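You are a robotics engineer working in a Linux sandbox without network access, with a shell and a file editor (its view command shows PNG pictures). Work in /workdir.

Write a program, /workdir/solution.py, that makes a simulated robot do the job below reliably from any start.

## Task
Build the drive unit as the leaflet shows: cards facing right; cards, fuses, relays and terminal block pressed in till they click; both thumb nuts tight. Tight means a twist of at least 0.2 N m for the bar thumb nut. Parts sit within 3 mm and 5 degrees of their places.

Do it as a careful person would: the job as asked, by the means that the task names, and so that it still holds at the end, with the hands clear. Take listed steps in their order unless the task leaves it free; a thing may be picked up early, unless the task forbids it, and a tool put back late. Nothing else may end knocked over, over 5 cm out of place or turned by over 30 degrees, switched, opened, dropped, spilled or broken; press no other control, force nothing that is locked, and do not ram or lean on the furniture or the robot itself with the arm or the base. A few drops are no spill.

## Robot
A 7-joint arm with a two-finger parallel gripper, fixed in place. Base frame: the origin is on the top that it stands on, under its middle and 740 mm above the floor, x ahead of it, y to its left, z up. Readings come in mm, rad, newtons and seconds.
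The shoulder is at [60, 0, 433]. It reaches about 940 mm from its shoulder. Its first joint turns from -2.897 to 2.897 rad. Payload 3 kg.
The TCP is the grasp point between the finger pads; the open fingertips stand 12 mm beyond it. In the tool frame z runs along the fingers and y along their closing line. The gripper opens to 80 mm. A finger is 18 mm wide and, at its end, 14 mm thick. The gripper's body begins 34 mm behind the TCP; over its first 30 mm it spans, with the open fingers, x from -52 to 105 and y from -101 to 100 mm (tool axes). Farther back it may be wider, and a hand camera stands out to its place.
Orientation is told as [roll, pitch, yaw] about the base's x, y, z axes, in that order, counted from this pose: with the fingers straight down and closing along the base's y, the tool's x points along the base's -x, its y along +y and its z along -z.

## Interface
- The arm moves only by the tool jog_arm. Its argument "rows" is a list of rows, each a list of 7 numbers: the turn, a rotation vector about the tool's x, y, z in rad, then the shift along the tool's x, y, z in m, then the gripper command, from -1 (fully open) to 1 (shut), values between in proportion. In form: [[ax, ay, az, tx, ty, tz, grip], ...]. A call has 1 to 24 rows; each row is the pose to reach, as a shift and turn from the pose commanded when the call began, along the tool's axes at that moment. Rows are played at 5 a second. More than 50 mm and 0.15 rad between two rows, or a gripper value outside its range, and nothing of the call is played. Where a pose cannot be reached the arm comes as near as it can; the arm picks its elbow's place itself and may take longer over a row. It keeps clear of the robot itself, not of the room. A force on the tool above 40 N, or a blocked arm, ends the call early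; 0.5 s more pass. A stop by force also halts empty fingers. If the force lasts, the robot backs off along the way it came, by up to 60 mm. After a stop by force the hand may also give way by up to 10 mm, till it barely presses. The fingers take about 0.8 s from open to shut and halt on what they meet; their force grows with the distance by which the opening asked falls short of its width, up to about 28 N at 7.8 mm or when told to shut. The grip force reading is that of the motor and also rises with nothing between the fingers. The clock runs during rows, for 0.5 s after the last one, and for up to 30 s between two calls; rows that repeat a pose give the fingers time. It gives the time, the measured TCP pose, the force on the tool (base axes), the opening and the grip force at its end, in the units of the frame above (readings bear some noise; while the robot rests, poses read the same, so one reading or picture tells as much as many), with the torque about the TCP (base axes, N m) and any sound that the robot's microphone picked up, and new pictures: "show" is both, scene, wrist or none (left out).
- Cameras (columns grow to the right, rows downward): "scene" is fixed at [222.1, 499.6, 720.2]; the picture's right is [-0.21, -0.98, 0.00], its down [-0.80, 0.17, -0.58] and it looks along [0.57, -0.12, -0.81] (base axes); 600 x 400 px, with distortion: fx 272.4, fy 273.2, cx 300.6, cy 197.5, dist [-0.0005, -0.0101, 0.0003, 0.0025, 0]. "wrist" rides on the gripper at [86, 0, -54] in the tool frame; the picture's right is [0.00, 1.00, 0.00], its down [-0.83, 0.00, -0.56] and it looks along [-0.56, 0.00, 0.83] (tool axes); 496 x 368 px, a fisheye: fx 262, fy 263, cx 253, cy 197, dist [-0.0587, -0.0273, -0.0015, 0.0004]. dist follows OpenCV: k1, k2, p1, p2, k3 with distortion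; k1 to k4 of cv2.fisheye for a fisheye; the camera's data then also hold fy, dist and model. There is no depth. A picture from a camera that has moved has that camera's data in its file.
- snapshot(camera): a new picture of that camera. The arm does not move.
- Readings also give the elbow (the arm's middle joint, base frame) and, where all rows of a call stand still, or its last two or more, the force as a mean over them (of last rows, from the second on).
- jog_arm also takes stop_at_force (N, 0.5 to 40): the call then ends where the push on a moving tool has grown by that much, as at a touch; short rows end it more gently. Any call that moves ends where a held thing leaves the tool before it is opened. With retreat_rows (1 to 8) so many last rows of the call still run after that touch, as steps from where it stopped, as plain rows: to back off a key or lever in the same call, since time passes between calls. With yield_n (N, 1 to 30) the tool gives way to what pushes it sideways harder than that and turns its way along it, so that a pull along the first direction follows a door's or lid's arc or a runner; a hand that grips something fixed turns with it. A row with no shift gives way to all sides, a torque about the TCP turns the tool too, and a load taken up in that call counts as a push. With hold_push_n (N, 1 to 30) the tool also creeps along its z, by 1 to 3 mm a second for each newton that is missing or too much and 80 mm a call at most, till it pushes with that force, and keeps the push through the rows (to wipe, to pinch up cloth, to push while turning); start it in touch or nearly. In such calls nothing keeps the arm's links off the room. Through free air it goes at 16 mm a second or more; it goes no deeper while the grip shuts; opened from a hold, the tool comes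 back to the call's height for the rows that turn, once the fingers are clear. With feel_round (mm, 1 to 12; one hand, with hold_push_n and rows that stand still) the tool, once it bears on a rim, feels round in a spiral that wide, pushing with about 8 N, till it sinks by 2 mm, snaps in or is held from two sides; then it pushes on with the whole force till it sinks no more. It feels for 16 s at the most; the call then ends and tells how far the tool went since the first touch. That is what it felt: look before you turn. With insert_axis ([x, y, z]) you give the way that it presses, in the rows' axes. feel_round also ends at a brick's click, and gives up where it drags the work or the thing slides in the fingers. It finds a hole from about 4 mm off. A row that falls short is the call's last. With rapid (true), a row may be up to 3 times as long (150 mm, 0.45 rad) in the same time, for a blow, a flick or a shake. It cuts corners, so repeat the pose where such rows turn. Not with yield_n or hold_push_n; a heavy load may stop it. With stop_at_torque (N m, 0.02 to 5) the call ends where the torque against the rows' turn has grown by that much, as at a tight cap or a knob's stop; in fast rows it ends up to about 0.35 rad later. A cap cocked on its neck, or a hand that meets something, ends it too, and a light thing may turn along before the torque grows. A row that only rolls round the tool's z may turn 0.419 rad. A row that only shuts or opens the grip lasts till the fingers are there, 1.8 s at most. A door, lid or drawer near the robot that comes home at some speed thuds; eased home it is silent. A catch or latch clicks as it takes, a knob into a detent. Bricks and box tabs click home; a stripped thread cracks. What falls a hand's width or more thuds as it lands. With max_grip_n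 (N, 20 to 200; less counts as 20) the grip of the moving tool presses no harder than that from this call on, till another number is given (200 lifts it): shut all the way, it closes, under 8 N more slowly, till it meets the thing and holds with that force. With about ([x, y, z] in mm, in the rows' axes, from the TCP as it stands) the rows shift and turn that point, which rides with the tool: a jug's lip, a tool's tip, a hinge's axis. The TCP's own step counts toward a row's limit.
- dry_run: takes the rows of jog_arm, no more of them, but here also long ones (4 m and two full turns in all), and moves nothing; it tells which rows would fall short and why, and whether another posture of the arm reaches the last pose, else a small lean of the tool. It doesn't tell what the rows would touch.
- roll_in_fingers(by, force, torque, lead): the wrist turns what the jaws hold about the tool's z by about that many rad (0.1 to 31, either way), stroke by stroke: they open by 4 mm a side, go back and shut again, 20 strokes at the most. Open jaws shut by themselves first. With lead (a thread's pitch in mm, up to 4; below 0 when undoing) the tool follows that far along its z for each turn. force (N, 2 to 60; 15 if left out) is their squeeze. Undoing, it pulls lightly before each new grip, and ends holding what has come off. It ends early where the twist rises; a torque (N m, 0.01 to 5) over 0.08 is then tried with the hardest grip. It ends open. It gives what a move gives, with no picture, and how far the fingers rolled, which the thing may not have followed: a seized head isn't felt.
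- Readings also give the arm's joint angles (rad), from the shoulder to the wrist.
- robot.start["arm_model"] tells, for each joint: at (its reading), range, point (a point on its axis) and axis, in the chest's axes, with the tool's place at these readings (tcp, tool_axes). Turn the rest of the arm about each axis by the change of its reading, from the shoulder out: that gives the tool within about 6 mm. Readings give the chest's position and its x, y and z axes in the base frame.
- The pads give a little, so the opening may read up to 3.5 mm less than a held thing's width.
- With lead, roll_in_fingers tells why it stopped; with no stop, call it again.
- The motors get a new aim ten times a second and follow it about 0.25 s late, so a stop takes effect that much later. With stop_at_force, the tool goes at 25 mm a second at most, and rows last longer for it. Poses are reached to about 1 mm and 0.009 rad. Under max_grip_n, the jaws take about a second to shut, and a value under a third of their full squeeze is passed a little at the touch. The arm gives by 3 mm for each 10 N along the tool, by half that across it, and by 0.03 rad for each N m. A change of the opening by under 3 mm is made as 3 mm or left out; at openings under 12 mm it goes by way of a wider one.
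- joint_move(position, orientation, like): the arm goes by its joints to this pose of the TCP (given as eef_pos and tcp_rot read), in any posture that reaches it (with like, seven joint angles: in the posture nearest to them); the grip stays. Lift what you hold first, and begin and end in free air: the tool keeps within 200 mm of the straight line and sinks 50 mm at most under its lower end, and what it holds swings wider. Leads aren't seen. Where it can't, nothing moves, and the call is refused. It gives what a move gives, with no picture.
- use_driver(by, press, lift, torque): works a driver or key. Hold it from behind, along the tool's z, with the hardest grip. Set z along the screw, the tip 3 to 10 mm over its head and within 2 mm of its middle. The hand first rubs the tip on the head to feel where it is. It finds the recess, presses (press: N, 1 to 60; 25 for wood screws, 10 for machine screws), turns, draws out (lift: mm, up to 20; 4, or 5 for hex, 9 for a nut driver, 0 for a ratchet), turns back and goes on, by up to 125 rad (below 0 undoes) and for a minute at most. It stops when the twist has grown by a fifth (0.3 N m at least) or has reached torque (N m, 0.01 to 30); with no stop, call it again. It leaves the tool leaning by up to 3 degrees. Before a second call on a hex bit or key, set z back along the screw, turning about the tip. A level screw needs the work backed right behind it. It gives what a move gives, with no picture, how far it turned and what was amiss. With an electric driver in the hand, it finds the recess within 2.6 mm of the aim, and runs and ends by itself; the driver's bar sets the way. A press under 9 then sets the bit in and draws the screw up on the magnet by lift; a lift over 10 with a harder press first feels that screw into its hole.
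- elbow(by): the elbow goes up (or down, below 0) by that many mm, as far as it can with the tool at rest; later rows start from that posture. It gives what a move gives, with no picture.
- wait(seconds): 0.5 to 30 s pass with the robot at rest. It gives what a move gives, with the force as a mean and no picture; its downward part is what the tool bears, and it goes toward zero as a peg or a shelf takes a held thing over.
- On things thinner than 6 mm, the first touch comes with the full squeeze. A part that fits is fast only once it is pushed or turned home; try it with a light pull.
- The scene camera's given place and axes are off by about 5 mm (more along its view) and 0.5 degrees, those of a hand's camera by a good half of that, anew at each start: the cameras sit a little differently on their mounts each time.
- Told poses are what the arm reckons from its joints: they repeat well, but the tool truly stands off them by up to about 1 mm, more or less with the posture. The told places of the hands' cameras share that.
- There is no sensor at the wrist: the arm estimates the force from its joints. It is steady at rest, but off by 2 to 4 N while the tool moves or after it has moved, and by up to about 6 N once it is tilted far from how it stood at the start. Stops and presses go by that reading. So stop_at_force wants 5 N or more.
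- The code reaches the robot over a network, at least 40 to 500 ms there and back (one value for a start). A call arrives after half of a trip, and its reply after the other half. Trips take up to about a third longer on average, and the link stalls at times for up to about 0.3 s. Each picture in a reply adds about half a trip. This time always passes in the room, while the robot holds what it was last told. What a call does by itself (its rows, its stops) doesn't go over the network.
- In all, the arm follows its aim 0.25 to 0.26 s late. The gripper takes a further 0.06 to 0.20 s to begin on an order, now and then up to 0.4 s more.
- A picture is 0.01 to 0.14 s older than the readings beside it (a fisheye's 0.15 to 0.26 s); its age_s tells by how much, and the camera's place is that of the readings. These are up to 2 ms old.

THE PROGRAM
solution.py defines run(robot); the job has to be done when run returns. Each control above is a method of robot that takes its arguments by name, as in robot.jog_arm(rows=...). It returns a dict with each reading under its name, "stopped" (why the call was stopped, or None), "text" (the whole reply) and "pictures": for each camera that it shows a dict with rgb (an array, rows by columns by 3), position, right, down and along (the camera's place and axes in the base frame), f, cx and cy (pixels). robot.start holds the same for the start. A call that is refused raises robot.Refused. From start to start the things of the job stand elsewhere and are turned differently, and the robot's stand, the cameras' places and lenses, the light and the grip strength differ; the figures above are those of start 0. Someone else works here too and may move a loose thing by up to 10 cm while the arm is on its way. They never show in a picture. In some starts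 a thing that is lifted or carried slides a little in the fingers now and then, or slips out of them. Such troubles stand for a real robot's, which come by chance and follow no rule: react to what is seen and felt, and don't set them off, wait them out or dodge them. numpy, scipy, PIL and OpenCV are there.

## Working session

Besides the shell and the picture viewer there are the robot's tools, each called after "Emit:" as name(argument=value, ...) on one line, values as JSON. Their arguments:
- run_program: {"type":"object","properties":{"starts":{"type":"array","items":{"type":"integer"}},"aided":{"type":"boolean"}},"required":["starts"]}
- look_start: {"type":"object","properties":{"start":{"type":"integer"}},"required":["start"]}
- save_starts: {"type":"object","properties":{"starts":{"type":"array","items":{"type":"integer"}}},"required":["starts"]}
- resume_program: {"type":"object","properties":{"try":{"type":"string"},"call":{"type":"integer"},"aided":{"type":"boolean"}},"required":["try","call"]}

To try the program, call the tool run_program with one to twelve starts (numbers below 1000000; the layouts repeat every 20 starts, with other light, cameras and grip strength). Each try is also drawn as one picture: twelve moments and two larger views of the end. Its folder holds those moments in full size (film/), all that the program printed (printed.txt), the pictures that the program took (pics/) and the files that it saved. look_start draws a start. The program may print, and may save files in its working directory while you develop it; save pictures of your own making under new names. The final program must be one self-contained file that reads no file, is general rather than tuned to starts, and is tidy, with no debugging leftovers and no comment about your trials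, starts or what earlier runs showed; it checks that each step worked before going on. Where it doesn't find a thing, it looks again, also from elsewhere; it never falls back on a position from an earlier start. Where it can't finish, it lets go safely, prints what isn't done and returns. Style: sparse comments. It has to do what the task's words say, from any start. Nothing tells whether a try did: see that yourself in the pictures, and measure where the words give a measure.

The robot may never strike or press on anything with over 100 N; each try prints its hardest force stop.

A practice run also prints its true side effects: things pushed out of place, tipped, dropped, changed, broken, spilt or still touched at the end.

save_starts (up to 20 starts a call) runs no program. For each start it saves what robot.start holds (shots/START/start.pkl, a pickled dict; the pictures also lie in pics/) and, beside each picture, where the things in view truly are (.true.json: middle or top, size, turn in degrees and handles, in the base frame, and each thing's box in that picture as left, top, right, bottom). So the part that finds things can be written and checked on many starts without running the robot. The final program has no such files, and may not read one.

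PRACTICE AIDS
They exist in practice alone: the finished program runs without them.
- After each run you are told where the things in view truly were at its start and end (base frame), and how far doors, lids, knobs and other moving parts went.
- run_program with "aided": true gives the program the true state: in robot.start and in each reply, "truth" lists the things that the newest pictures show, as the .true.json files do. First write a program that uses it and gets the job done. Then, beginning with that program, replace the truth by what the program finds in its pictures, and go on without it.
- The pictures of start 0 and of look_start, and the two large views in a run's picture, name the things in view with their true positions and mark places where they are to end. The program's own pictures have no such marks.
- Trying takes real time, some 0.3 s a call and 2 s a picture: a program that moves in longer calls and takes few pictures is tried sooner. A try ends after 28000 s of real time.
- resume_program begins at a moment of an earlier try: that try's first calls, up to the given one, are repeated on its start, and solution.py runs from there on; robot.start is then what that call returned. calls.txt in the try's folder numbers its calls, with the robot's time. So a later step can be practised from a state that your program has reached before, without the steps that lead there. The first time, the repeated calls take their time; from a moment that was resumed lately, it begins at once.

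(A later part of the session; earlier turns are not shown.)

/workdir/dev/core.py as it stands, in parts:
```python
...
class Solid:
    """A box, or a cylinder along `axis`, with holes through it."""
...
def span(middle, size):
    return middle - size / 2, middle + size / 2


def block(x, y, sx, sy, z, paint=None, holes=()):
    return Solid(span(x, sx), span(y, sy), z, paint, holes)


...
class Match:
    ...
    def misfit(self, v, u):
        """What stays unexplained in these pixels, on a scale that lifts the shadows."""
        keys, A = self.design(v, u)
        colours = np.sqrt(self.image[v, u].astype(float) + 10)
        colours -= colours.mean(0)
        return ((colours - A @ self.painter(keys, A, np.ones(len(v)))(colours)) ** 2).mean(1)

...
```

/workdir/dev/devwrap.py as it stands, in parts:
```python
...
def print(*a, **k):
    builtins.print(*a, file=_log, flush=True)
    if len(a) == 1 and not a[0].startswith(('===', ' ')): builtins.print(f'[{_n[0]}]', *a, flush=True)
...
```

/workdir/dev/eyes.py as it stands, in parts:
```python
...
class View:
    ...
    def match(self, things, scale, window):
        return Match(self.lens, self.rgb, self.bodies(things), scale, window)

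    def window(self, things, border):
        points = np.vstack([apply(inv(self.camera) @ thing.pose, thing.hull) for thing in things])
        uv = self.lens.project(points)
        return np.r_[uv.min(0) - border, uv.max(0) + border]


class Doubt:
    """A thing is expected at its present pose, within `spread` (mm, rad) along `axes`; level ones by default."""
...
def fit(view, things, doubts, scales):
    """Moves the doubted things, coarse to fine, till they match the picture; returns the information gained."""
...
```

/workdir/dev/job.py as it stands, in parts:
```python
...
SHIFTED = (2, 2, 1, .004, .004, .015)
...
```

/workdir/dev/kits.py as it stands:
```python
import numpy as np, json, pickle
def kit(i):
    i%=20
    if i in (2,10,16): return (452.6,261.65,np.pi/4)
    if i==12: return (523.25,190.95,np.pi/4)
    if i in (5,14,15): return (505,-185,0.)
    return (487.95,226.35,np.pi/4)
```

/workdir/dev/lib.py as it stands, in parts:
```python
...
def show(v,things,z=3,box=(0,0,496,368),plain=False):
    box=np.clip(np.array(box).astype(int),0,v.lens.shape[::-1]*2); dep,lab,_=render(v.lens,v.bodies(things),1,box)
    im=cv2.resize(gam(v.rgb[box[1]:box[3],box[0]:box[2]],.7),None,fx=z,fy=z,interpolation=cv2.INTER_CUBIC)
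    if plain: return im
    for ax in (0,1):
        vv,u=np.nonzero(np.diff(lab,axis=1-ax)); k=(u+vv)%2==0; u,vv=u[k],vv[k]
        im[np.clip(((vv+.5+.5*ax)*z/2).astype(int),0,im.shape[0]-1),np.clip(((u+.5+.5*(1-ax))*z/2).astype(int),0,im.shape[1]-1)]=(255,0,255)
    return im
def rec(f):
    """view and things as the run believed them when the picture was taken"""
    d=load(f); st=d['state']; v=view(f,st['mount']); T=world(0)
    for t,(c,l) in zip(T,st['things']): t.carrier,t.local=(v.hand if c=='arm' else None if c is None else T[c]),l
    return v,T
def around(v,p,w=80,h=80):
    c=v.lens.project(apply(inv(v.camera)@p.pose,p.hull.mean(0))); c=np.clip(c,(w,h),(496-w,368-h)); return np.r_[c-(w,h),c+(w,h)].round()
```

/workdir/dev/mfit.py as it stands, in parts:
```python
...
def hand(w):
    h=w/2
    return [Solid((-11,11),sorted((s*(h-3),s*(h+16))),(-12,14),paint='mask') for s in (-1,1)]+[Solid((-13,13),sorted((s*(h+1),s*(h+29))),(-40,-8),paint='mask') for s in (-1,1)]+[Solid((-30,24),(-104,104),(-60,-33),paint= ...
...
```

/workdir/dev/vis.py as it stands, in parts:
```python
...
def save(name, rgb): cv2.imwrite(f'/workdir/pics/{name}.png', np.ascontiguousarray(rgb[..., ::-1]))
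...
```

Emit:
run_program(starts=[8,9,13,18,19,0], aided=true)

```text
start 8: the program ran to its end; ended at 1169 s after 651 calls; force stops 0; side effects: none; picture: runs/020_start8/film.png
truly, at the start (base frame, mm): smoothing capacitor middle [571.0, 433.0, 32.0], turned 45.0 degrees; cooling fan middle [624.0, 486.0, 33.0], turned 45.0 degrees; card clamp bar middle [576.0, 139.0, 20.0], turned 45.0 degrees; cartridge fuse middle [705.0, 292.0, 21.0], turned 45.0 degrees; cartridge fuse middle [751.0, 338.0, 21.0], turned 45.0 degrees; brake relay middle [659.0, 331.0, 26.0], turned 45.0 degrees; brake relay middle [701.0, 373.0, 26.0], turned 45.0 degrees; terminal block middle [627.0, 391.0, 20.0], turned 45.0 degrees; processor card middle [225.0, 45.0, 44.0], turned 45.0 degrees; axis driver card middle [264.0, 84.0, 44.0], turned 45.0 degrees; axis driver card middle [301.0, 121.0, 44.0], turned 45.0 degrees; axis driver card middle [308.0, -34.0, 44.0], turned 45.0 degrees; axis driver card middle [345.0, 3.0, 44.0], turned 45.0 degrees; axis driver card middle [382.0, 40.0, 44.0], turned 45.0 degrees; bar thumb nut middle [744.0, 416.0, 16.0], turned 45.0 degrees; bar thumb nut middle [698.0, 462.0, 16.0], turned 45.0 degrees
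truly, at the end (base frame, mm): smoothing capacitor middle [525.0, 319.0, 43.0], turned 45.0 degrees; cooling fan middle [553.0, 332.0, 53.0], turned 45.0 degrees; card clamp bar middle [450.0, 213.0, 96.0], turned 45.0 degrees; cartridge fuse middle [454.0, 113.0, 28.0], turned 45.0 degrees; cartridge fuse middle [496.0, 154.0, 28.0], turned 45.0 degrees; brake relay middle [537.0, 195.0, 37.0], turned 45.0 degrees; brake relay middle [568.0, 226.0, 37.0], turned 45.0 degrees; terminal block middle [606.0, 264.0, 31.0], turned 45.0 degrees; processor card middle [402.0, 165.0, 55.0], turned 45.0 degrees; axis driver card middle [423.0, 186.0, 55.0], turned 45.0 degrees; axis driver card middle [461.0, 224.0, 55.0], turned 45.0 degrees; axis driver card middle [442.0, 205.0, 55.0], turned 45.0 degrees; axis driver card middle [480.0, 243.0, 55.0], turned 45.0 degrees; axis driver card middle [499.0, 262.0, 55.0], turned 45.0 degrees; bar thumb nut middle [382.0, 145.0, 108.0], turned 22.0 degrees; bar thumb nut middle [517.0, 280.0, 108.0], turned 19.0 degrees
[651] The drive unit is built.
[651] END real 1110s cpu 86s

start 9: the program ran to its end; ended at 1133 s after 651 calls; force stops 0; side effects: none; picture: runs/020_start9/film.png
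truly, at the start (base frame, mm): smoothing capacitor middle [571.0, 434.0, 32.0], turned 45.0 degrees; cooling fan middle [624.0, 487.0, 33.0], turned 45.0 degrees; card clamp bar middle [576.0, 139.0, 20.0], turned 45.0 degrees; cartridge fuse middle [705.0, 292.0, 21.0], turned 45.0 degrees; cartridge fuse middle [751.0, 338.0, 21.0], turned 45.0 degrees; brake relay middle [659.0, 331.0, 26.0], turned 45.0 degrees; brake relay middle [701.0, 373.0, 26.0], turned 45.0 degrees; terminal block middle [627.0, 391.0, 20.0], turned 45.0 degrees; processor card middle [225.0, 45.0, 44.0], turned 45.0 degrees; axis driver card middle [264.0, 84.0, 44.0], turned 45.0 degrees; axis driver card middle [301.0, 121.0, 44.0], turned 45.0 degrees; axis driver card middle [308.0, -34.0, 44.0], turned 45.0 degrees; axis driver card middle [345.0, 3.0, 44.0], turned 45.0 degrees; axis driver card middle [382.0, 40.0, 44.0], turned 45.0 degrees; bar thumb nut middle [744.0, 416.0, 16.0], turned 45.0 degrees; bar thumb nut middle [698.0, 462.0, 16.0], turned 45.0 degrees
truly, at the end (base frame, mm): smoothing capacitor middle [526.0, 319.0, 43.0], turned 45.0 degrees; cooling fan middle [560.0, 339.0, 44.0], turned 44.0 degrees; card clamp bar middle [450.0, 213.0, 96.0], turned 45.0 degrees; cartridge fuse middle [454.0, 113.0, 28.0], turned 45.0 degrees; cartridge fuse middle [497.0, 155.0, 28.0], turned 45.0 degrees; brake relay middle [537.0, 195.0, 37.0], turned 45.0 degrees; brake relay middle [568.0, 226.0, 37.0], turned 45.0 degrees; terminal block middle [606.0, 264.0, 31.0], turned 45.0 degrees; processor card middle [402.0, 165.0, 55.0], turned 45.0 degrees; axis driver card middle [423.0, 186.0, 55.0], turned 45.0 degrees; axis driver card middle [461.0, 224.0, 55.0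], turned 45.0 degrees; axis driver card middle [442.0, 205.0, 56.0], turned 45.0 degrees; axis driver card middle [481.0, 243.0, 55.0], turned 45.0 degrees; axis driver card middle [500.0, 262.0, 56.0], turned 45.0 degrees; bar thumb nut middle [382.0, 145.0, 108.0], turned 21.0 degrees; bar thumb nut middle [517.0, 280.0, 108.0], turned 20.0 degrees
[651] The drive unit is built.
[651] END real 1085s cpu 82s

start 13: the program ran to its end; ended at 1232 s after 651 calls; force stops 0; side effects: none; picture: runs/020_start13/film.png
truly, at the start (base frame, mm): smoothing capacitor middle [571.0, 434.0, 32.0], turned 45.0 degrees; cooling fan middle [624.0, 487.0, 33.0], turned 45.0 degrees; card clamp bar middle [576.0, 139.0, 20.0], turned 45.0 degrees; cartridge fuse middle [705.0, 292.0, 21.0], turned 45.0 degrees; cartridge fuse middle [751.0, 338.0, 21.0], turned 45.0 degrees; brake relay middle [659.0, 331.0, 26.0], turned 45.0 degrees; brake relay middle [701.0, 373.0, 26.0], turned 45.0 degrees; terminal block middle [627.0, 391.0, 20.0], turned 45.0 degrees; processor card middle [225.0, 45.0, 44.0], turned 45.0 degrees; axis driver card middle [264.0, 84.0, 44.0], turned 45.0 degrees; axis driver card middle [301.0, 121.0, 44.0], turned 45.0 degrees; axis driver card middle [308.0, -34.0, 44.0], turned 45.0 degrees; axis driver card middle [345.0, 3.0, 44.0], turned 45.0 degrees; axis driver card middle [382.0, 40.0, 44.0], turned 45.0 degrees; bar thumb nut middle [744.0, 416.0, 16.0], turned 45.0 degrees; bar thumb nut middle [698.0, 462.0, 16.0], turned 45.0 degrees
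truly, at the end (base frame, mm): smoothing capacitor middle [526.0, 319.0, 43.0], turned 45.0 degrees; cooling fan middle [560.0, 339.0, 44.0], turned 45.0 degrees; card clamp bar middle [450.0, 213.0, 96.0], turned 45.0 degrees; cartridge fuse middle [454.0, 113.0, 28.0], turned 45.0 degrees; cartridge fuse middle [497.0, 155.0, 28.0], turned 45.0 degrees; brake relay middle [537.0, 195.0, 37.0], turned 45.0 degrees; brake relay middle [568.0, 226.0, 37.0], turned 45.0 degrees; terminal block middle [606.0, 264.0, 31.0], turned 45.0 degrees; processor card middle [402.0, 165.0, 55.0], turned 45.0 degrees; axis driver card middle [423.0, 186.0, 55.0], turned 45.0 degrees; axis driver card middle [461.0, 224.0, 55.0], turned 45.0 degrees; axis driver card middle [442.0, 205.0, 55.0], turned 45.0 degrees; axis driver card middle [480.0, 243.0, 55.0], turned 45.0 degrees; axis driver card middle [499.0, 262.0, 55.0], turned 45.0 degrees; bar thumb nut middle [382.0, 145.0, 108.0], turned 18.0 degrees; bar thumb nut middle [517.0, 280.0, 108.0], turned 3.0 degrees
[651] The drive unit is built.
[651] END real 1178s cpu 85s

start 18: the program ran to its end; ended at 1323 s after 655 calls; force stops 0; side effects: none; picture: runs/020_start18/film.png
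truly, at the start (base frame, mm): smoothing capacitor middle [571.0, 434.0, 32.0], turned 45.0 degrees; cooling fan middle [624.0, 487.0, 33.0], turned 45.0 degrees; card clamp bar middle [576.0, 139.0, 20.0], turned 45.0 degrees; cartridge fuse middle [705.0, 292.0, 21.0], turned 45.0 degrees; cartridge fuse middle [751.0, 338.0, 21.0], turned 45.0 degrees; brake relay middle [659.0, 331.0, 26.0], turned 45.0 degrees; brake relay middle [701.0, 373.0, 26.0], turned 45.0 degrees; terminal block middle [627.0, 391.0, 20.0], turned 45.0 degrees; processor card middle [225.0, 45.0, 44.0], turned 45.0 degrees; axis driver card middle [264.0, 84.0, 44.0], turned 45.0 degrees; axis driver card middle [301.0, 121.0, 44.0], turned 45.0 degrees; axis driver card middle [308.0, -34.0, 44.0], turned 45.0 degrees; axis driver card middle [345.0, 3.0, 44.0], turned 45.0 degrees; axis driver card middle [382.0, 40.0, 44.0], turned 45.0 degrees; bar thumb nut middle [744.0, 416.0, 16.0], turned 45.0 degrees; bar thumb nut middle [698.0, 462.0, 16.0], turned 45.0 degrees
truly, at the end (base frame, mm): smoothing capacitor middle [526.0, 319.0, 43.0], turned 45.0 degrees; cooling fan middle [559.0, 339.0, 44.0], turned 45.0 degrees; card clamp bar middle [450.0, 212.0, 96.0], turned 45.0 degrees; cartridge fuse middle [454.0, 113.0, 28.0], turned 45.0 degrees; cartridge fuse middle [497.0, 155.0, 28.0], turned 45.0 degrees; brake relay middle [536.0, 195.0, 37.0], turned 45.0 degrees; brake relay middle [568.0, 226.0, 37.0], turned 45.0 degrees; terminal block middle [606.0, 264.0, 31.0], turned 45.0 degrees; processor card middle [401.0, 165.0, 55.0], turned 45.0 degrees; axis driver card middle [423.0, 186.0, 55.0], turned 45.0 degrees; axis driver card middle [461.0, 224.0, 56.0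], turned 45.0 degrees; axis driver card middle [442.0, 205.0, 55.0], turned 46.0 degrees; axis driver card middle [480.0, 243.0, 55.0], turned 45.0 degrees; axis driver card middle [499.0, 262.0, 56.0], turned 45.0 degrees; bar thumb nut middle [382.0, 145.0, 108.0], turned 18.0 degrees; bar thumb nut middle [517.0, 280.0, 108.0], turned 19.0 degrees
[655] The drive unit is built.
[655] END real 1244s cpu 82s

start 19: the program ran to its end; ended at 1091 s after 641 calls; force stops 0; side effects: none; picture: runs/020_start19/film.png
truly, at the start (base frame, mm): smoothing capacitor middle [571.0, 434.0, 32.0], turned 45.0 degrees; cooling fan middle [624.0, 487.0, 33.0], turned 45.0 degrees; card clamp bar middle [576.0, 139.0, 20.0], turned 45.0 degrees; cartridge fuse middle [705.0, 292.0, 21.0], turned 45.0 degrees; cartridge fuse middle [751.0, 338.0, 21.0], turned 45.0 degrees; brake relay middle [659.0, 331.0, 26.0], turned 45.0 degrees; brake relay middle [701.0, 373.0, 26.0], turned 45.0 degrees; terminal block middle [627.0, 391.0, 20.0], turned 45.0 degrees; processor card middle [225.0, 45.0, 44.0], turned 45.0 degrees; axis driver card middle [264.0, 84.0, 44.0], turned 45.0 degrees; axis driver card middle [301.0, 121.0, 44.0], turned 45.0 degrees; axis driver card middle [308.0, -34.0, 44.0], turned 45.0 degrees; axis driver card middle [345.0, 3.0, 44.0], turned 45.0 degrees; axis driver card middle [382.0, 40.0, 44.0], turned 45.0 degrees; bar thumb nut middle [744.0, 416.0, 16.0], turned 45.0 degrees; bar thumb nut middle [698.0, 462.0, 16.0], turned 45.0 degrees
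truly, at the end (base frame, mm): smoothing capacitor middle [525.0, 320.0, 43.0], turned 45.0 degrees; cooling fan middle [559.0, 340.0, 44.0], turned 45.0 degrees; card clamp bar middle [449.0, 213.0, 96.0], turned 45.0 degrees; cartridge fuse middle [454.0, 113.0, 28.0], turned 45.0 degrees; cartridge fuse middle [496.0, 156.0, 28.0], turned 45.0 degrees; brake relay middle [536.0, 195.0, 37.0], turned 45.0 degrees; brake relay middle [567.0, 227.0, 37.0], turned 45.0 degrees; terminal block middle [606.0, 265.0, 31.0], turned 45.0 degrees; processor card middle [401.0, 165.0, 55.0], turned 44.0 degrees; axis driver card middle [422.0, 187.0, 55.0], turned 45.0 degrees; axis driver card middle [461.0, 225.0, 55.0], turned 45.0 degrees; axis driver card middle [442.0, 206.0, 56.0], turned 45.0 degrees; axis driver card middle [480.0, 244.0, 55.0], turned 45.0 degrees; axis driver card middle [499.0, 263.0, 56.0], turned 45.0 degrees; bar thumb nut middle [381.0, 146.0, 108.0], turned 33.0 degrees; bar thumb nut middle [517.0, 280.0, 108.0], turned 22.0 degrees
[641] The drive unit is built.
[641] END real 1091s cpu 87s

start 0: the program ran to its end; ended at 1072 s after 643 calls; force stops 0; side effects: none; picture: runs/020_start0/film.png
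truly, at the start (base frame, mm): smoothing capacitor middle [571.0, 434.0, 32.0], turned 45.0 degrees; cooling fan middle [624.0, 487.0, 33.0], turned 45.0 degrees; card clamp bar middle [576.0, 139.0, 20.0], turned 45.0 degrees; cartridge fuse middle [705.0, 292.0, 21.0], turned 45.0 degrees; cartridge fuse middle [751.0, 338.0, 21.0], turned 45.0 degrees; brake relay middle [659.0, 331.0, 26.0], turned 45.0 degrees; brake relay middle [701.0, 373.0, 26.0], turned 45.0 degrees; terminal block middle [627.0, 391.0, 20.0], turned 45.0 degrees; processor card middle [225.0, 45.0, 44.0], turned 45.0 degrees; axis driver card middle [264.0, 84.0, 44.0], turned 45.0 degrees; axis driver card middle [301.0, 121.0, 44.0], turned 45.0 degrees; axis driver card middle [308.0, -34.0, 44.0], turned 45.0 degrees; axis driver card middle [345.0, 3.0, 44.0], turned 45.0 degrees; axis driver card middle [382.0, 40.0, 44.0], turned 45.0 degrees; bar thumb nut middle [744.0, 416.0, 16.0], turned 45.0 degrees; bar thumb nut middle [698.0, 462.0, 16.0], turned 45.0 degrees
truly, at the end (base frame, mm): smoothing capacitor middle [525.0, 319.0, 43.0], turned 44.0 degrees; cooling fan middle [559.0, 339.0, 44.0], turned 46.0 degrees; card clamp bar middle [449.0, 213.0, 96.0], turned 45.0 degrees; cartridge fuse middle [454.0, 113.0, 28.0], turned 45.0 degrees; cartridge fuse middle [497.0, 155.0, 28.0], turned 45.0 degrees; brake relay middle [536.0, 195.0, 37.0], turned 45.0 degrees; brake relay middle [568.0, 227.0, 37.0], turned 45.0 degrees; terminal block middle [606.0, 265.0, 31.0], turned 45.0 degrees; processor card middle [401.0, 165.0, 55.0], turned 45.0 degrees; axis driver card middle [423.0, 186.0, 55.0], turned 45.0 degrees; axis driver card middle [461.0, 224.0, 55.0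], turned 45.0 degrees; axis driver card middle [442.0, 205.0, 55.0], turned 45.0 degrees; axis driver card middle [480.0, 244.0, 55.0], turned 45.0 degrees; axis driver card middle [499.0, 263.0, 55.0], turned 45.0 degrees; bar thumb nut middle [382.0, 145.0, 108.0], turned 22.0 degrees; bar thumb nut middle [516.0, 280.0, 108.0], turned 22.0 degrees
[643] The drive unit is built.
[643] END real 1046s cpu 79s
```

```bash
cd /workdir/runs; awk '/^=== part 6 /{f=1} /^=== part 7 /{f=0} f' 020_start8/log.txt | cut -c1-220
```

```text
=== part 6 fan call 180 real 237s cpu 34s
181 275s fetch.choose_grasp 1 tcp [  1.2 -19.8 190.9] F [-1.1  0.5  1.2] w 60.0 
182 dry every row is in reach 0.4s
   grasp (array([180.,   0.,   0.]), array([ 0., -0., 43.]), 50)
183 280s pick.go 24 tcp [239.6  70.8 122.3] F [0.3 0.6 2.9] w 60.0 q [ 0.3  1.   0.5  1.5 -0.6  0.8 -2.5] 
184 282s pick.go 5 tcp [280.5  88.1 110.7] F [-0.2 -0.8  1.8] w 60.0 q [ 0.3  1.2  0.5  1.2 -0.6  0.9 -2.9] 
185 283s look.look 1 tcp [280.4  88.1 110.7] F [-0.1 -0.9  2. ] w 60.0 
   fit fan [-0.8  0.4  0.   0.   0.  17.1] 0.0s
   fit fan [-0.4  0.4  0.   2.1  0.4  4.6] kit board [-0.6 -0.4 -0.7 -0.2 -2.1  1.2] chassis [ 2.6  0.3 -0.7  1.8  6.3 -1.6] 1.1s
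   like fan [67]
186 286s fetch.pick 4 tcp [277.2  88.4  75.5] F [-0.6  0.8  2.6] w 60.0 
187 287s look.look 1 tcp [277.   88.4  75.2] F [-0.5  0.9  2.5] w 60.0 
   fit fan [  0.1  -0.1   0.   -0.    0.  -11.6] 0.0s
   fit fan [-0.2 -0.   0.1  0.5  1.  -6.7] kit board [ 0.1 -0.1 -0.4  0.  -1.  -0.2] chassis [-1.5  0.4 -0.9 -0.1 -0.4  0.5] 0.9s
   like fan [51]
188 289s fetch.pick 3 tcp [278.5  87.3  53.8] F [-0.3  1.7  2.3] w 60.0 
189 291s fetch.pick 1 tcp [278.5  87.6  54. ] F [-0.1  1.6  2.7] w 49.5 
190 292s fetch.pick 3 seat [148.4  57.9  12.1   6.3  -6.8   3.1] F [0.4 0.4 2. ] w 49.5 
191 295s align.go 10 seat [-0.3  0.6 65.6  2.3 -3.8 -5.9] F [-1.  -0.3  2.4] w 49.5 q [ 0.   0.8  0.6  1.9 -0.7  0.6 -2.9] 
192 297s insert.align 4 seat [ 0.3 -0.2 30.  -4.7 -1.8  4.1] F [-0.5 -0.6  2.3] w 49.5 
193 298s look.look 1 seat [ 0.2 -0.1 30.1 -4.7 -1.8  4.1] F [-0.5 -0.6  2.2] w 49.5 
   fit chassis [-0.6 -0.5  2.2 -0.4 -3.6 -0.1] fan [ 0.1 -0.7  0.4 -3.9 -3.2  0.1] 0.3s
   like fan [-22 -17 -10  -7  -7  -6  -6  -7  -9 -10 -10  -9  -6]
   fit chassis [-0.3 -0.   0.4 -0.2  2.7 -0. ] fan [-0.8 -0.1 -0.5  3.8 22.2  4.5] 0.5s
194 300s insert.align 1 seat [ 0.   0.1 18.6  3.7  4.   1.8] F [-1.1 -0.6  3. ] w 49.5 
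195 301s look.look 1 seat [ 0.2  0.1 18.9  3.7  4.   1.8] F [-1.  -0.6  3.1] w 49.5 
   fit chassis [ 0.2  0.4 -0.1 -0.1 -0.  -0.2] fan [  0.4   0.1   3.9   0.5 -18.    0.3] 0.4s
   like fan [-24 -20 -14 -10  -7  -7  -8  -8 -10 -10  -9  -8  -7]
   fit chassis [-0.5 -0.2 -0.2  0.6 -1.2  1.1] fan [ 0.2 -0.1  1.2  4.4 -0.7  8.7] 0.5s
196 303s insert.align 1 seat [ 0.5  0.  19.8 -3.6  1.4 -3.5] F [-1.8 -0.5  3.4] w 49.5 
197 304s insert.align 1 seat [ 0.2  0.1 19.4 -3.6  1.4 -3.5] F [-1.5 -0.2  3.3] w 49.5 
198 304s look.look 1 seat [ 0.2  0.1 19.4 -3.6  1.4 -3.5] F [-1.6 -0.3  3.4] w 49.5 
   fit chassis [ 0.3 -0.4 -0.3 -1.  -1.2  1. ] fan [-4.9 -0.3  1.1 -0.2 79.1  0.3] 0.3s
   like fan [-14 -17 -18 -19 -19 -18 -17 -18 -16 -10  -5  -1  -3]
   fit chassis [-0.3  0.2 -0.1 -0.1 -0.5 -0.8] fan [-1.6 -0.1  0.  -2.6 24.4 -0.7] 0.9s
199 307s insert.align 1 seat [ 0.1 -0.1 18.5 -0.8 -4.7  3.1] F [-1.6  1.1  1.8] w 49.5 
200 308s look.look 1 seat [-0.   0.  18.2  1.2 -2.7  4.2] F [-1.8  1.1  1.8] w 49.5 
   fit chassis [ 0.1 -0.2  0.   2.   1.4  0.9] fan [-3.   0.1 -0.6 -2.5 35.3 -2.1] 0.2s
   like fan [-53 -49 -46 -46 -46 -45 -45 -45 -45 -47 -48 -47 -44]
   fit chassis [-0.   0.2  0.3  0.6  0.9 -2.1] fan [ -8.6   0.5  -0.9   3.3 113.2   0.8] 0.8s
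201 310s insert.align 1 seat [-0.6 -0.5 18.9 -2.6 -0.3 -2.8] F [0.8 0.4 2.1] w 49.5 
202 311s insert.align 1 seat [-0.8 -0.5 18.6 -2.6 -0.3 -2.8] F [0.6 0.3 1.6] w 49.5 
203 311s insert.align 1 seat [ 0.4 -0.4 18.6 -2.6 -0.3 -2.8] F [0.4 0.6 2.1] w 49.5 
204 312s insert.align 1 seat [ 0.4  0.5 19.6 -2.6 -0.3 -2.8] F [0.  0.4 2. ] w 49.5 
205 313s insert.align 1 seat [ 0.4  0.3 19.4  7.2 -0.3 -3.1] F [0.1 1.  1.8] w 49.5 
206 314s look.look 1 seat [ 0.4 -0.  19.5  6.2 -0.3 -3.3] F [0.4 1.1 2. ] w 49.5 
   fit chassis [ 0.2  0.2 -0.1 -0.2 -1.5  1.3] fan [ -9.    0.8  -1.5   0.6 123.6  -1.1] 0.1s
   like fan [-8 -2  3  2  2  1  1  2  2  1  0 -1  0]
   fit chassis [-0.1 -0.   0.2 -1.2  1.1 -0. ] fan [-13.5   0.5  -2.6   0.3 178.4  -9. ] 0.8s
207 316s insert.align 1 seat [-0.2 -0.1 18.8  1.5  2.4 -0. ] F [0.6 0.  0.7] w 49.5 
208 317s insert.lower 1 seat [-0.2  0.6 16.3  1.5  2.4 -0. ] F [ 0.4 -0.3  1.1] w 49.5 
209 317s insert.lower 1 seat [-0.2  0.2 14.8  1.5  4.4 -0. ] F [0.6 0.1 1. ] w 49.5 
210 318s insert.lower 1 seat [ 0.3 -0.8 12.6 -8.1 -4.6  0.7] F [0.8 0.6 0.4] w 49.5 
211 319s insert.lower 1 seat [ 0.6  0.2  8.6 -0.3 -6.6  0.5] F [0.5 1.2 0.1] w 49.5 
212 320s insert.lower 1 seat [-0.2  0.1  5.5  1.5  4.4 -0. ] F [0.6 1.3 0.2] w 49.5 
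213 321s insert.lower 1 seat [-0.3  0.3  3.4  1.5  4.4 -0. ] F [0.2 1.8 0.6] w 49.5 
214 322s insert.lower 1 seat [-0.2  0.1  1.5  1.5  4.4 -0. ] F [0.1 0.8 0.2] w 49.5 
215 323s insert.lower 1 seat [-0.1  0.3 -0.2  0.6 -6.6  0.8] F [-0.1  0.8  0.4] w 49.5 
216 323s insert.lower 1 seat [-0.4  0.1 -2.4  0.6 -4.6  0.8] F [0.4 1.1 0.5] w 49.5 
217 324s insert.lower 1 seat [-0.2  0.  -4.4  0.6 -4.6  0.8] F [0.5 1.1 0.5] w 49.5 
218 325s insert.lower 1 seat [-0.2 -0.9 -6.3 -6.3  4.4  0.1] F [0.2 1.2 1.3] w 49.5 
219 326s insert.lower 1 seat [-0.2 -0.8 -6.3 -6.3  4.4  0.1] F [-0.1  1.2  1.2] w 49.5 
220 327s insert.let_go 1 tcp [130.7  30.3  87.3] F [0.  1.  1.1] w 55.5 
221 329s insert.let_go 3 tcp [129.9  30.2 112.8] F [ 0.4 -0.4  1.9] w 55.5 
222 334s withdraw.go 24 tcp [ 27.   -9.7 172.7] F [0.9 2.1 2. ] w 55.5 q [ 0.3  0.4  0.2  2.4 -0.1  0.4 -0.9] 
223 336s withdraw.go 7 tcp [  0.5 -20.1 190.4] F [-1.9  2.6  1.9] w 55.5 q [ 0.4  0.3  0.   2.4 -0.   0.4 -0.3] 
```

```bash
cd /workdir/runs; for s in 8 9 13 18 19 0; do echo $s; grep "roll tcp" 020_start$s/log.txt | sed 's/.*fingers rolled: //; s/|strokes: /x/; s/|stopped: the twist.*/!/' | cut -c1-60 | tr '\n' ' '; echo; grep twists 020_start$s/log.txt | cut -c1-200; done; awk '/^=== part 15/{f=1} f' 020_start13/log.txt | grep "^   nut" | uniq -c | tail -12 | tr '\n' ';'
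```

```text
8
1.606x2 3.543x2 3.735x2 3.77x2 3.805x2 3.822x2 3.822x2 3.84x2 3.857x2 3.857x2 3.857x5 1.431x4! 2.374x2 3.997x2 4.084x2 4.119x2 4.102x2 4.119x2 4.136x2 4.119x2 4.119x2 4.119x5 0.035x2! 
   twists -0.1225 [0.21 0.42 0.5 ] [-0.5   0.58 -0.28]
   twists 0.032499999999999994 [0.19 0.11 0.23 0.37 0.46 0.12 0.17 0.1  0.03 0.15 0.24 0.66] [-0.58 -0.03  0.36]
9
3.456x2 3.892x2 3.91x2 3.91x2 3.91x2 3.91x2 3.927x2 3.927x2 3.91x2 3.927x3 3.316x2 1.78x2 4.049x2 4.119x2 4.119x2 4.119x2 4.136x2 4.119x2 4.119x2 4.119x2 4.119x4 3.211x2 
   twists -1.3010426069826053e-18 [ 0.32  0.33  0.35  0.23  0.17  0.11  0.04 -0.03  0.09  0.32  0.49  0.4 ] [-0.18  0.58 -0.47]
   twists 0.034999999999999996 [0.14 0.04 0.12 0.38 0.62] [-0.18  0.76 -0.36]
13
1.658x2 3.56x2 3.752x2 3.805x2 3.84x2 3.857x2 3.857x2 3.857x2 3.857x2 3.875x2 1.902x3! 1.955x2 3.979x2 4.067x2 4.102x2 4.084x2 4.102x2 4.102x2 4.119x2 4.102x2 4.102x3 0.035x2! 
   twists 0.05 [0.41 0.62] [-0.5   0.44 -0.74]
   twists 0.1175 [0.46 0.32 0.22 0.09 0.01 0.39 0.44 0.54] [-0.63 -0.02  0.39]
18
1.553x2 3.56x2 3.805x2 3.822x2 3.822x2 3.857x2 3.857x2 3.875x2 3.857x2 3.875x2 1.902x3! 1.972x2 3.962x2 4.084x2 4.102x2 4.102x2 4.102x2 4.119x2 4.119x2 4.102x2 3.281x3! 
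   twists 0.045 [0.42 0.42 0.34 0.2  0.26 0.2  0.24 0.08 0.32 0.5 ] [-0.65  0.05  0.34]
   twists 0.1125 [0.17 0.23 0.1  0.01 0.15 0.28 0.37 0.28 0.2  0.1  0.12 0.03] [-0.41  0.49 -0.06]
19
3.456x2 3.892x2 3.892x2 3.91x2 3.91x2 3.91x2 3.91x2 3.91x2 3.91x2 3.927x2 3.368x2 1.798x2 4.014x2 4.102x2 4.102x2 4.119x2 4.102x2 4.102x2 4.119x2 4.102x2 2.845x3! 
   twists 0.07999999999999999 [0.07 0.05 0.29 0.29 0.42 0.4  0.27 0.28 0.23 0.11 0.05 0.03] [-0.12 -0.1  -0.35]
   twists 0.0575 [0.19 0.13 0.06 0.35 0.48 0.54] [-0.41  0.42 -0.32]
0
3.892x2 3.944x2 3.944x2 3.944x2 3.944x2 3.944x2 3.91x2 3.91x2 3.91x2 2.74x3! 2.374x2 3.997x2 4.084x2 4.084x2 4.102x2 4.102x2 4.102x2 4.119x2 4.119x2 3.316x3! 
   twists 0.0025000000000000005 [ 0.25  0.18  0.07  0.07 -0.08  0.14  0.34  0.24  0.2   0.13 -0.04 -0.05] [-0.28  0.29 -0.44]
   twists -0.037500000000000006 [0.22 0.15 0.21 0.03 0.36 0.39 0.28 0.29 0.17 0.06 0.05 0.17] [-0.47  0.12 -0.18]
      2    nut [517.0, 280.0, 112.0] -169.0;      2    nut [517.0, 280.0, 112.0] -46.0;      2    nut [517.0, 280.0, 111.0] 79.0;      2    nut [517.0, 280.0, 110.0] -157.0;      2    nut [517.0, 280.0, 110.0] -32.0;      2    nut [517.0, 280.0, 109.0] 94.0;      2    nut [517.0, 280.0, 109.0] -138.0;      2    nut [517.0, 280.0, 108.0] 9.0;     13    nut [517.0, 280.0, 108.0] 8.0;      4    nut [517.0, 280.0, 108.0] 7.0;      1    nut [517.0, 280.0, 108.0] 6.0;      1    nut [517.0, 280.0, 108.0] 3.0;
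```

View /workdir/runs/020_start8/film.png

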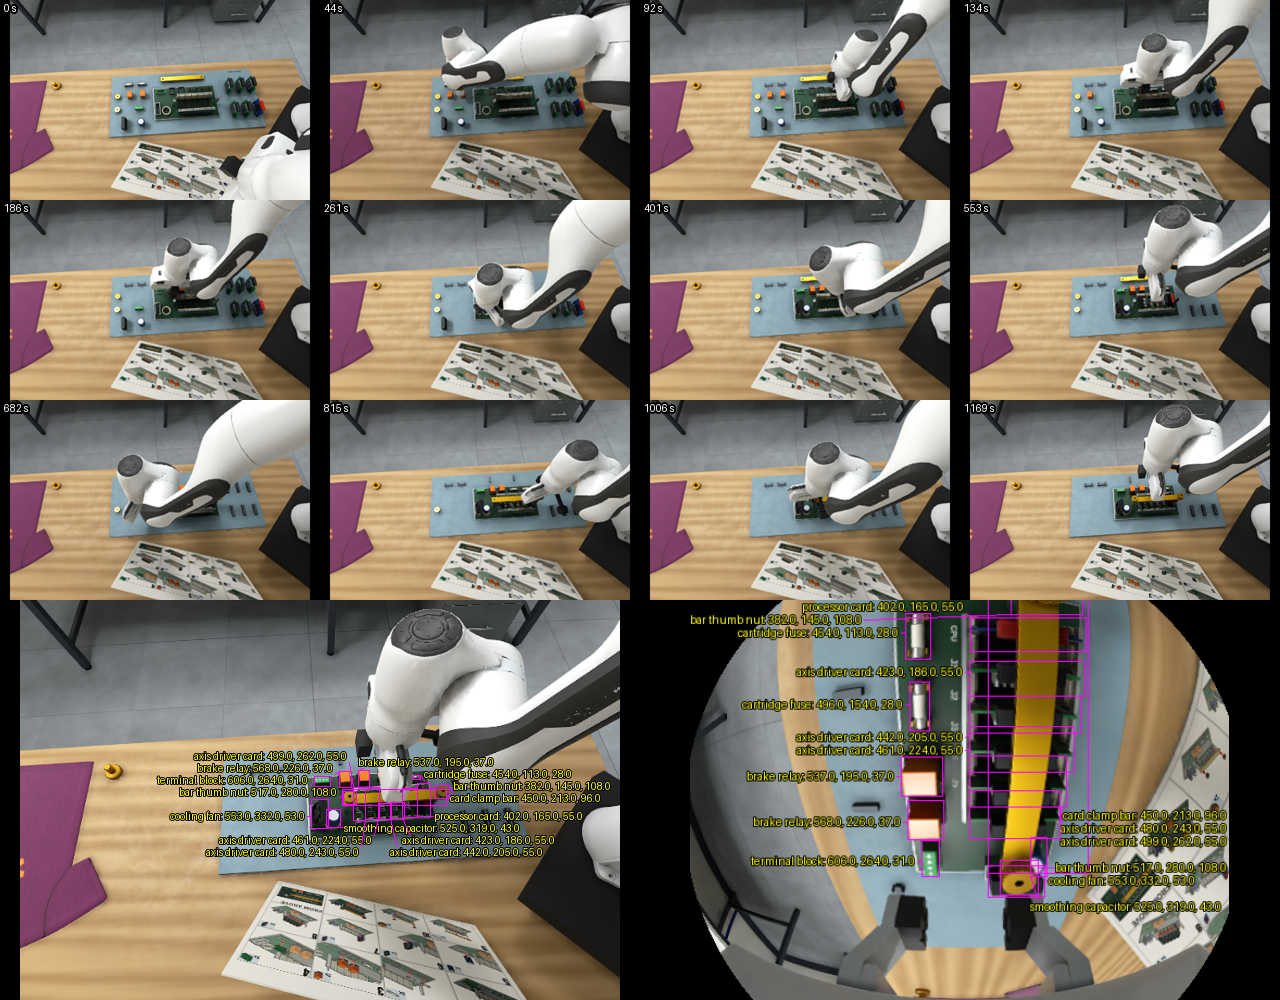

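```bash
cd /workdir/dev; export OMP_NUM_THREADS=1 OPENBLAS_NUM_THREADS=1; cat q8.py q11.py lib.py | head -70; python3 q11.py 020_start8 6 185-210 2>&1 | cut -c1-200 | tail -12
```

```text
from lib import *
import sys
ims=[]; w,h,z=map(int,sys.argv[1].split(','))
for f in sys.argv[2:]:
    f,k=f.split(':'); v,T=rec(f'../runs/{f}.pkl'); p=T[2+int(k)]; box=around(v,p,w,h)
    ims.append(np.vstack([show(v,T,z,box,True),show(v,T,z,box)]))
save('q8',np.hstack(ims))
from lib import *
import sys,glob
run=sys.argv[1]; k=int(sys.argv[2]); lo,hi=map(int,sys.argv[3].split('-'))
for f in sorted(glob.glob(f'../runs/{run}/v*.pkl')):
    n=int(f[-8:-4])
    if not lo<=n<=hi: continue
    d=load(f); v,T=rec(f); p=T[2+k]; c=apply(p.pose,(p.hull.min(0)+p.hull.max(0))/2)
    tr=[t for t in d['r'].get('truth',[]) if 'centre' in t]
    t=min(tr,key=lambda t:np.linalg.norm(t['centre']-c))
    K=inv(T[1].pose)
    print(n,d['who'][-2],t['name'],'true',apply(K,t['centre']),'believed',apply(K,c),{a:b for a,b in t.items() if a not in('name','centre','box','boxes')})
import os,pickle,time
D=os.path.dirname(os.path.abspath(__file__))
from scipy.linalg import block_diag
for f in ('core','model','eyes','arm','plan','job'):
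    if os.path.exists(f'{D}/{f}.py'): exec(compile(open(f'{D}/{f}.py').read(),f'{f}.py','exec'))
from vis import load,save,gam
from kits import kit
np.set_printoptions(suppress=True,precision=2,linewidth=200); U=np.array([1,1,1,1e3,1e3,1e3])
def toolpose(r):
    T=frame(r['eef_pos']); T[:3,:3]=Rotation.from_euler('xyz',r['tcp_rot']).as_matrix()@DOWN[:3,:3]; return T
def world(i):
    x,y,a=kit(i); b=Thing('board',board_solids(),None,at(x,y,0,a)); c=Thing('chassis',chassis_solids(),b,at()); return [b,c]+[Part(k,b,h,s) for k,h,s in LEAFLET]
L0={}
def view(f,mount=np.eye(4)):
    d=load(f); l=L0.setdefault(d['pic']['f'],Lens(d['pic'])); return View(d['pic'],l,mount,Thing('hand',hand_mask(d['r']['grip_width']),None,toolpose(d['r'])))
def show(v,things,z=3,box=(0,0,496,368),plain=False):
    box=np.clip(np.array(box).astype(int),0,v.lens.shape[::-1]*2); dep,lab,_=render(v.lens,v.bodies(things),1,box)
    im=cv2.resize(gam(v.rgb[box[1]:box[3],box[0]:box[2]],.7),None,fx=z,fy=z,interpolation=cv2.INTER_CUBIC)
    if plain: return im
    for ax in (0,1):
        vv,u=np.nonzero(np.diff(lab,axis=1-ax)); k=(u+vv)%2==0; u,vv=u[k],vv[k]
        im[np.clip(((vv+.5+.5*ax)*z/2).astype(int),0,im.shape[0]-1),np.clip(((u+.5+.5*(1-ax))*z/2).astype(int),0,im.shape[1]-1)]=(255,0,255)
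    return im
def rec(f):
    """view and things as the run believed them when the picture was taken"""
    d=load(f); st=d['state']; v=view(f,st['mount']); T=world(0)
    for t,(c,l) in zip(T,st['things']): t.carrier,t.local=(v.hand if c=='arm' else None if c is None else T[c]),l
    return v,T
def around(v,p,w=80,h=80):
    c=v.lens.project(apply(inv(v.camera)@p.pose,p.hull.mean(0))); c=np.clip(c,(w,h),(496-w,368-h)); return np.r_[c-(w,h),c+(w,h)].round()
185 pick cooling fan true [279.4   89.12  32.44] believed [280.54  87.71  32.17] {'size': [15.0, 50.0, 50.0], 'yaw': 45.0, 'tilt': 0, 'foot_top_z': [8.0, 58.0]}
187 pick cooling fan true [277.17  89.4   34.85] believed [277.21  88.29  34.52] {'size': [15.0, 50.0, 50.0], 'yaw': 45.0, 'tilt': 0, 'foot_top_z': [8.0, 58.0]}
193 align cooling fan true [130.23  30.94  73.66] believed [130.15  30.01  73.46] {'size': [15.0, 50.0, 50.0], 'yaw': 45.0, 'tilt': 1, 'foot_top_z': [46.0, 97.0]}
195 align cooling fan true [131.18  31.44  66.93] believed [130.28  30.05  62.34] {'size': [15.0, 50.0, 50.0], 'yaw': 45.0, 'tilt': 1, 'foot_top_z': [42.0, 92.0]}
198 align cooling fan true [130.89  31.87  77.03] believed [130.21  30.16  62.85] {'size': [15.0, 50.0, 50.0], 'yaw': 44.0, 'tilt': 2, 'foot_top_z': [52.0, 102.0]}
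200 align cooling fan true [131.72  31.23  90.2 ] believed [129.88  29.98  61.65] {'size': [15.0, 50.0, 50.0], 'yaw': 45.0, 'tilt': 5, 'foot_top_z': [64.0, 115.0]}
206 align cooling fan true [134.93  30.87  93.06] believed [130.37  29.81  62.95] {'size': [15.0, 50.0, 50.0], 'yaw': 45.0, 'tilt': 9, 'foot_top_z': [67.0, 119.0]}
```

```bash
cd /workdir/dev; export OMP_NUM_THREADS=1 OPENBLAS_NUM_THREADS=1; python3 q8.py 100,110,2 020_start8/v0193:6 020_start8/v0195:6 020_start9/$(cd ../runs/020_start9; awk '/^=== part 6 /{f=1} f&&/look.look 1 seat/{printf "v%04d\n",$1; exit}' log.txt):6; for r in ../runs/019_start* ../runs/020_start*; do echo -n "$(basename $r) "; awk '/^=== part 6 /{f=1} /^=== part 7 /{f=0} f&&/grasp \(/{printf "%s ", substr($0,17,22)} f&&/like fan \[.* .* .* /{gsub(/[][]/," "); printf "%s ", $5}' $r/log.txt; echo; done
```

```text
019_start1 [180.,   0.,   0.]), a -5 -7 
019_start11 [-0.,  0.,  5.]), arra 40 40 
019_start12 [-0.,  0.,  5.]), arra 42 39 
019_start13 
019_start14 [-0.,  0.,  5.]), arra 46 41 
019_start17 [180.,   0.,   0.]), a 3 -5 0 -5 
019_start18 
019_start5 [-0.,  0.,  5.]), arra 42 35 
019_start6 [-0.,  0.,  5.]), arra 42 37 
019_start7 [-0.,  0.,  5.]), arra 42 39 
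019_start8 
019_start9 [180.,   0.,   0.]), a 4 5 
020_start0 [180.,   0.,   0.]), a -11 -3 
020_start13 [180.,   0.,   0.]), a 7 -4 
020_start18 [-0.,  0.,  5.]), arra 39 37 
020_start19 [180.,   0.,   0.]), a -33 -3 
020_start8 [180.,   0.,   0.]), a -10 -14 -18 -46 3 
020_start9 [-0.,  0.,  5.]), arra 43 43 
```

View /workdir/pics/q8.png

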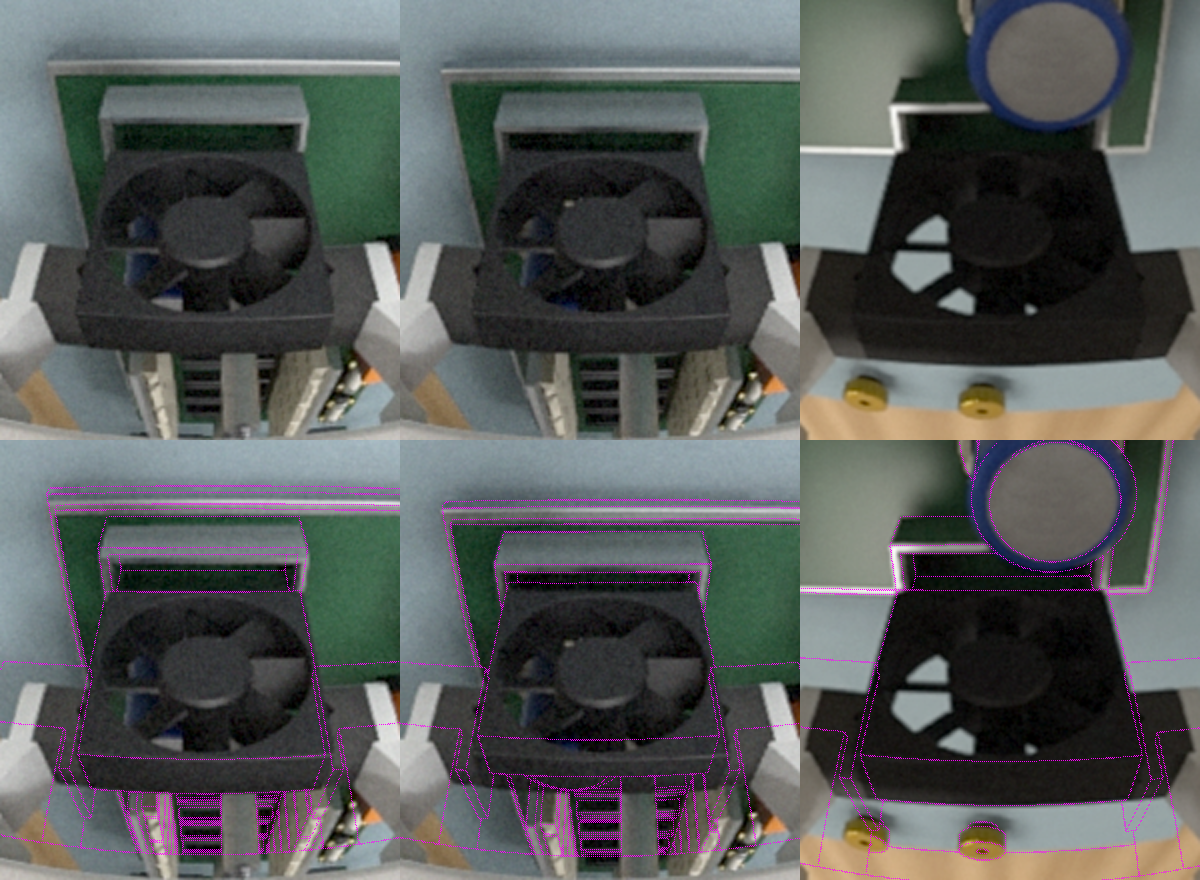

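```bash
cd /workdir/dev; export OMP_NUM_THREADS=1 OPENBLAS_NUM_THREADS=1; cat > q21.py <<'E'
from lib import *
import sys,glob
from scipy.optimize import minimize
def fan(p):
    R,r,h,b=p
    ring=lambda r,x,paint=None: Solid((-x,x),(-r,r),span(24.8,2*r),paint,axis=0)
    return [block(0,0,14.7,49.7,(0,49.6),'black',[ring(R,7.35)]),ring(r,h,'black'),ring(R,b,'black')]
V=[]
for run in ['019_start1','019_start17','020_start0','020_start8','020_start9','019_start5','020_start19']:
    n=0
    for f in sorted(glob.glob(f'../runs/{run}/v*.pkl')):
        if not 150<int(f[-8:-4])<260: continue
        v,T=rec(f); p=T[8]
        if p.carrier is v.hand:
            fit(v,T,[Doubt(T[1],SHIFTED),Doubt(p,(.3,1.2,.6,.01,.01,.012),v.hand.pose)],(4,2,1)); V.append((v,T)); break
def cost(q):
    c=0
    for v,T in V:
        T[8].solids=fan(q); m=v.match(T,1,v.window([T[8]],0)); 
        if not hasattr(v,'reg'):
            n0=sum(len(t.solids) for t in T[:8]); v.reg=np.nonzero(((m.label//8>n0)&(m.label//8<=n0+3)&~m.masked)[::2,::2])
        c+=np.sqrt(m.misfit(*v.reg)+.005).mean()
    return c/len(V)
q=np.array([23,10,6.5,2.]); best=cost(q); print(best)
for step in (1,.5,.25):
  for _ in range(3):
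    for k in range(4):
        for s in (step,-step):
            t=q.copy(); t[k]+=s
            if t[3]>0.2 and (c:=cost(t))<best: best,q=c,t; break
  print(q,best)
cost(q)
save('q8',np.hstack([np.vstack([show(v,T,3,around(v,T[8],75,70),True),show(v,T,3,around(v,T[8],75,70))]) for v,T in V[2:5]]))
E
python3 q21.py
```

```text
0.3236274047679446
[23.  10.   7.5  1. ] 0.3210688730098502
[23.  10.   7.   0.5] 0.3201514640251708
[23.25  9.75  7.    0.25] 0.31951802775642435
```

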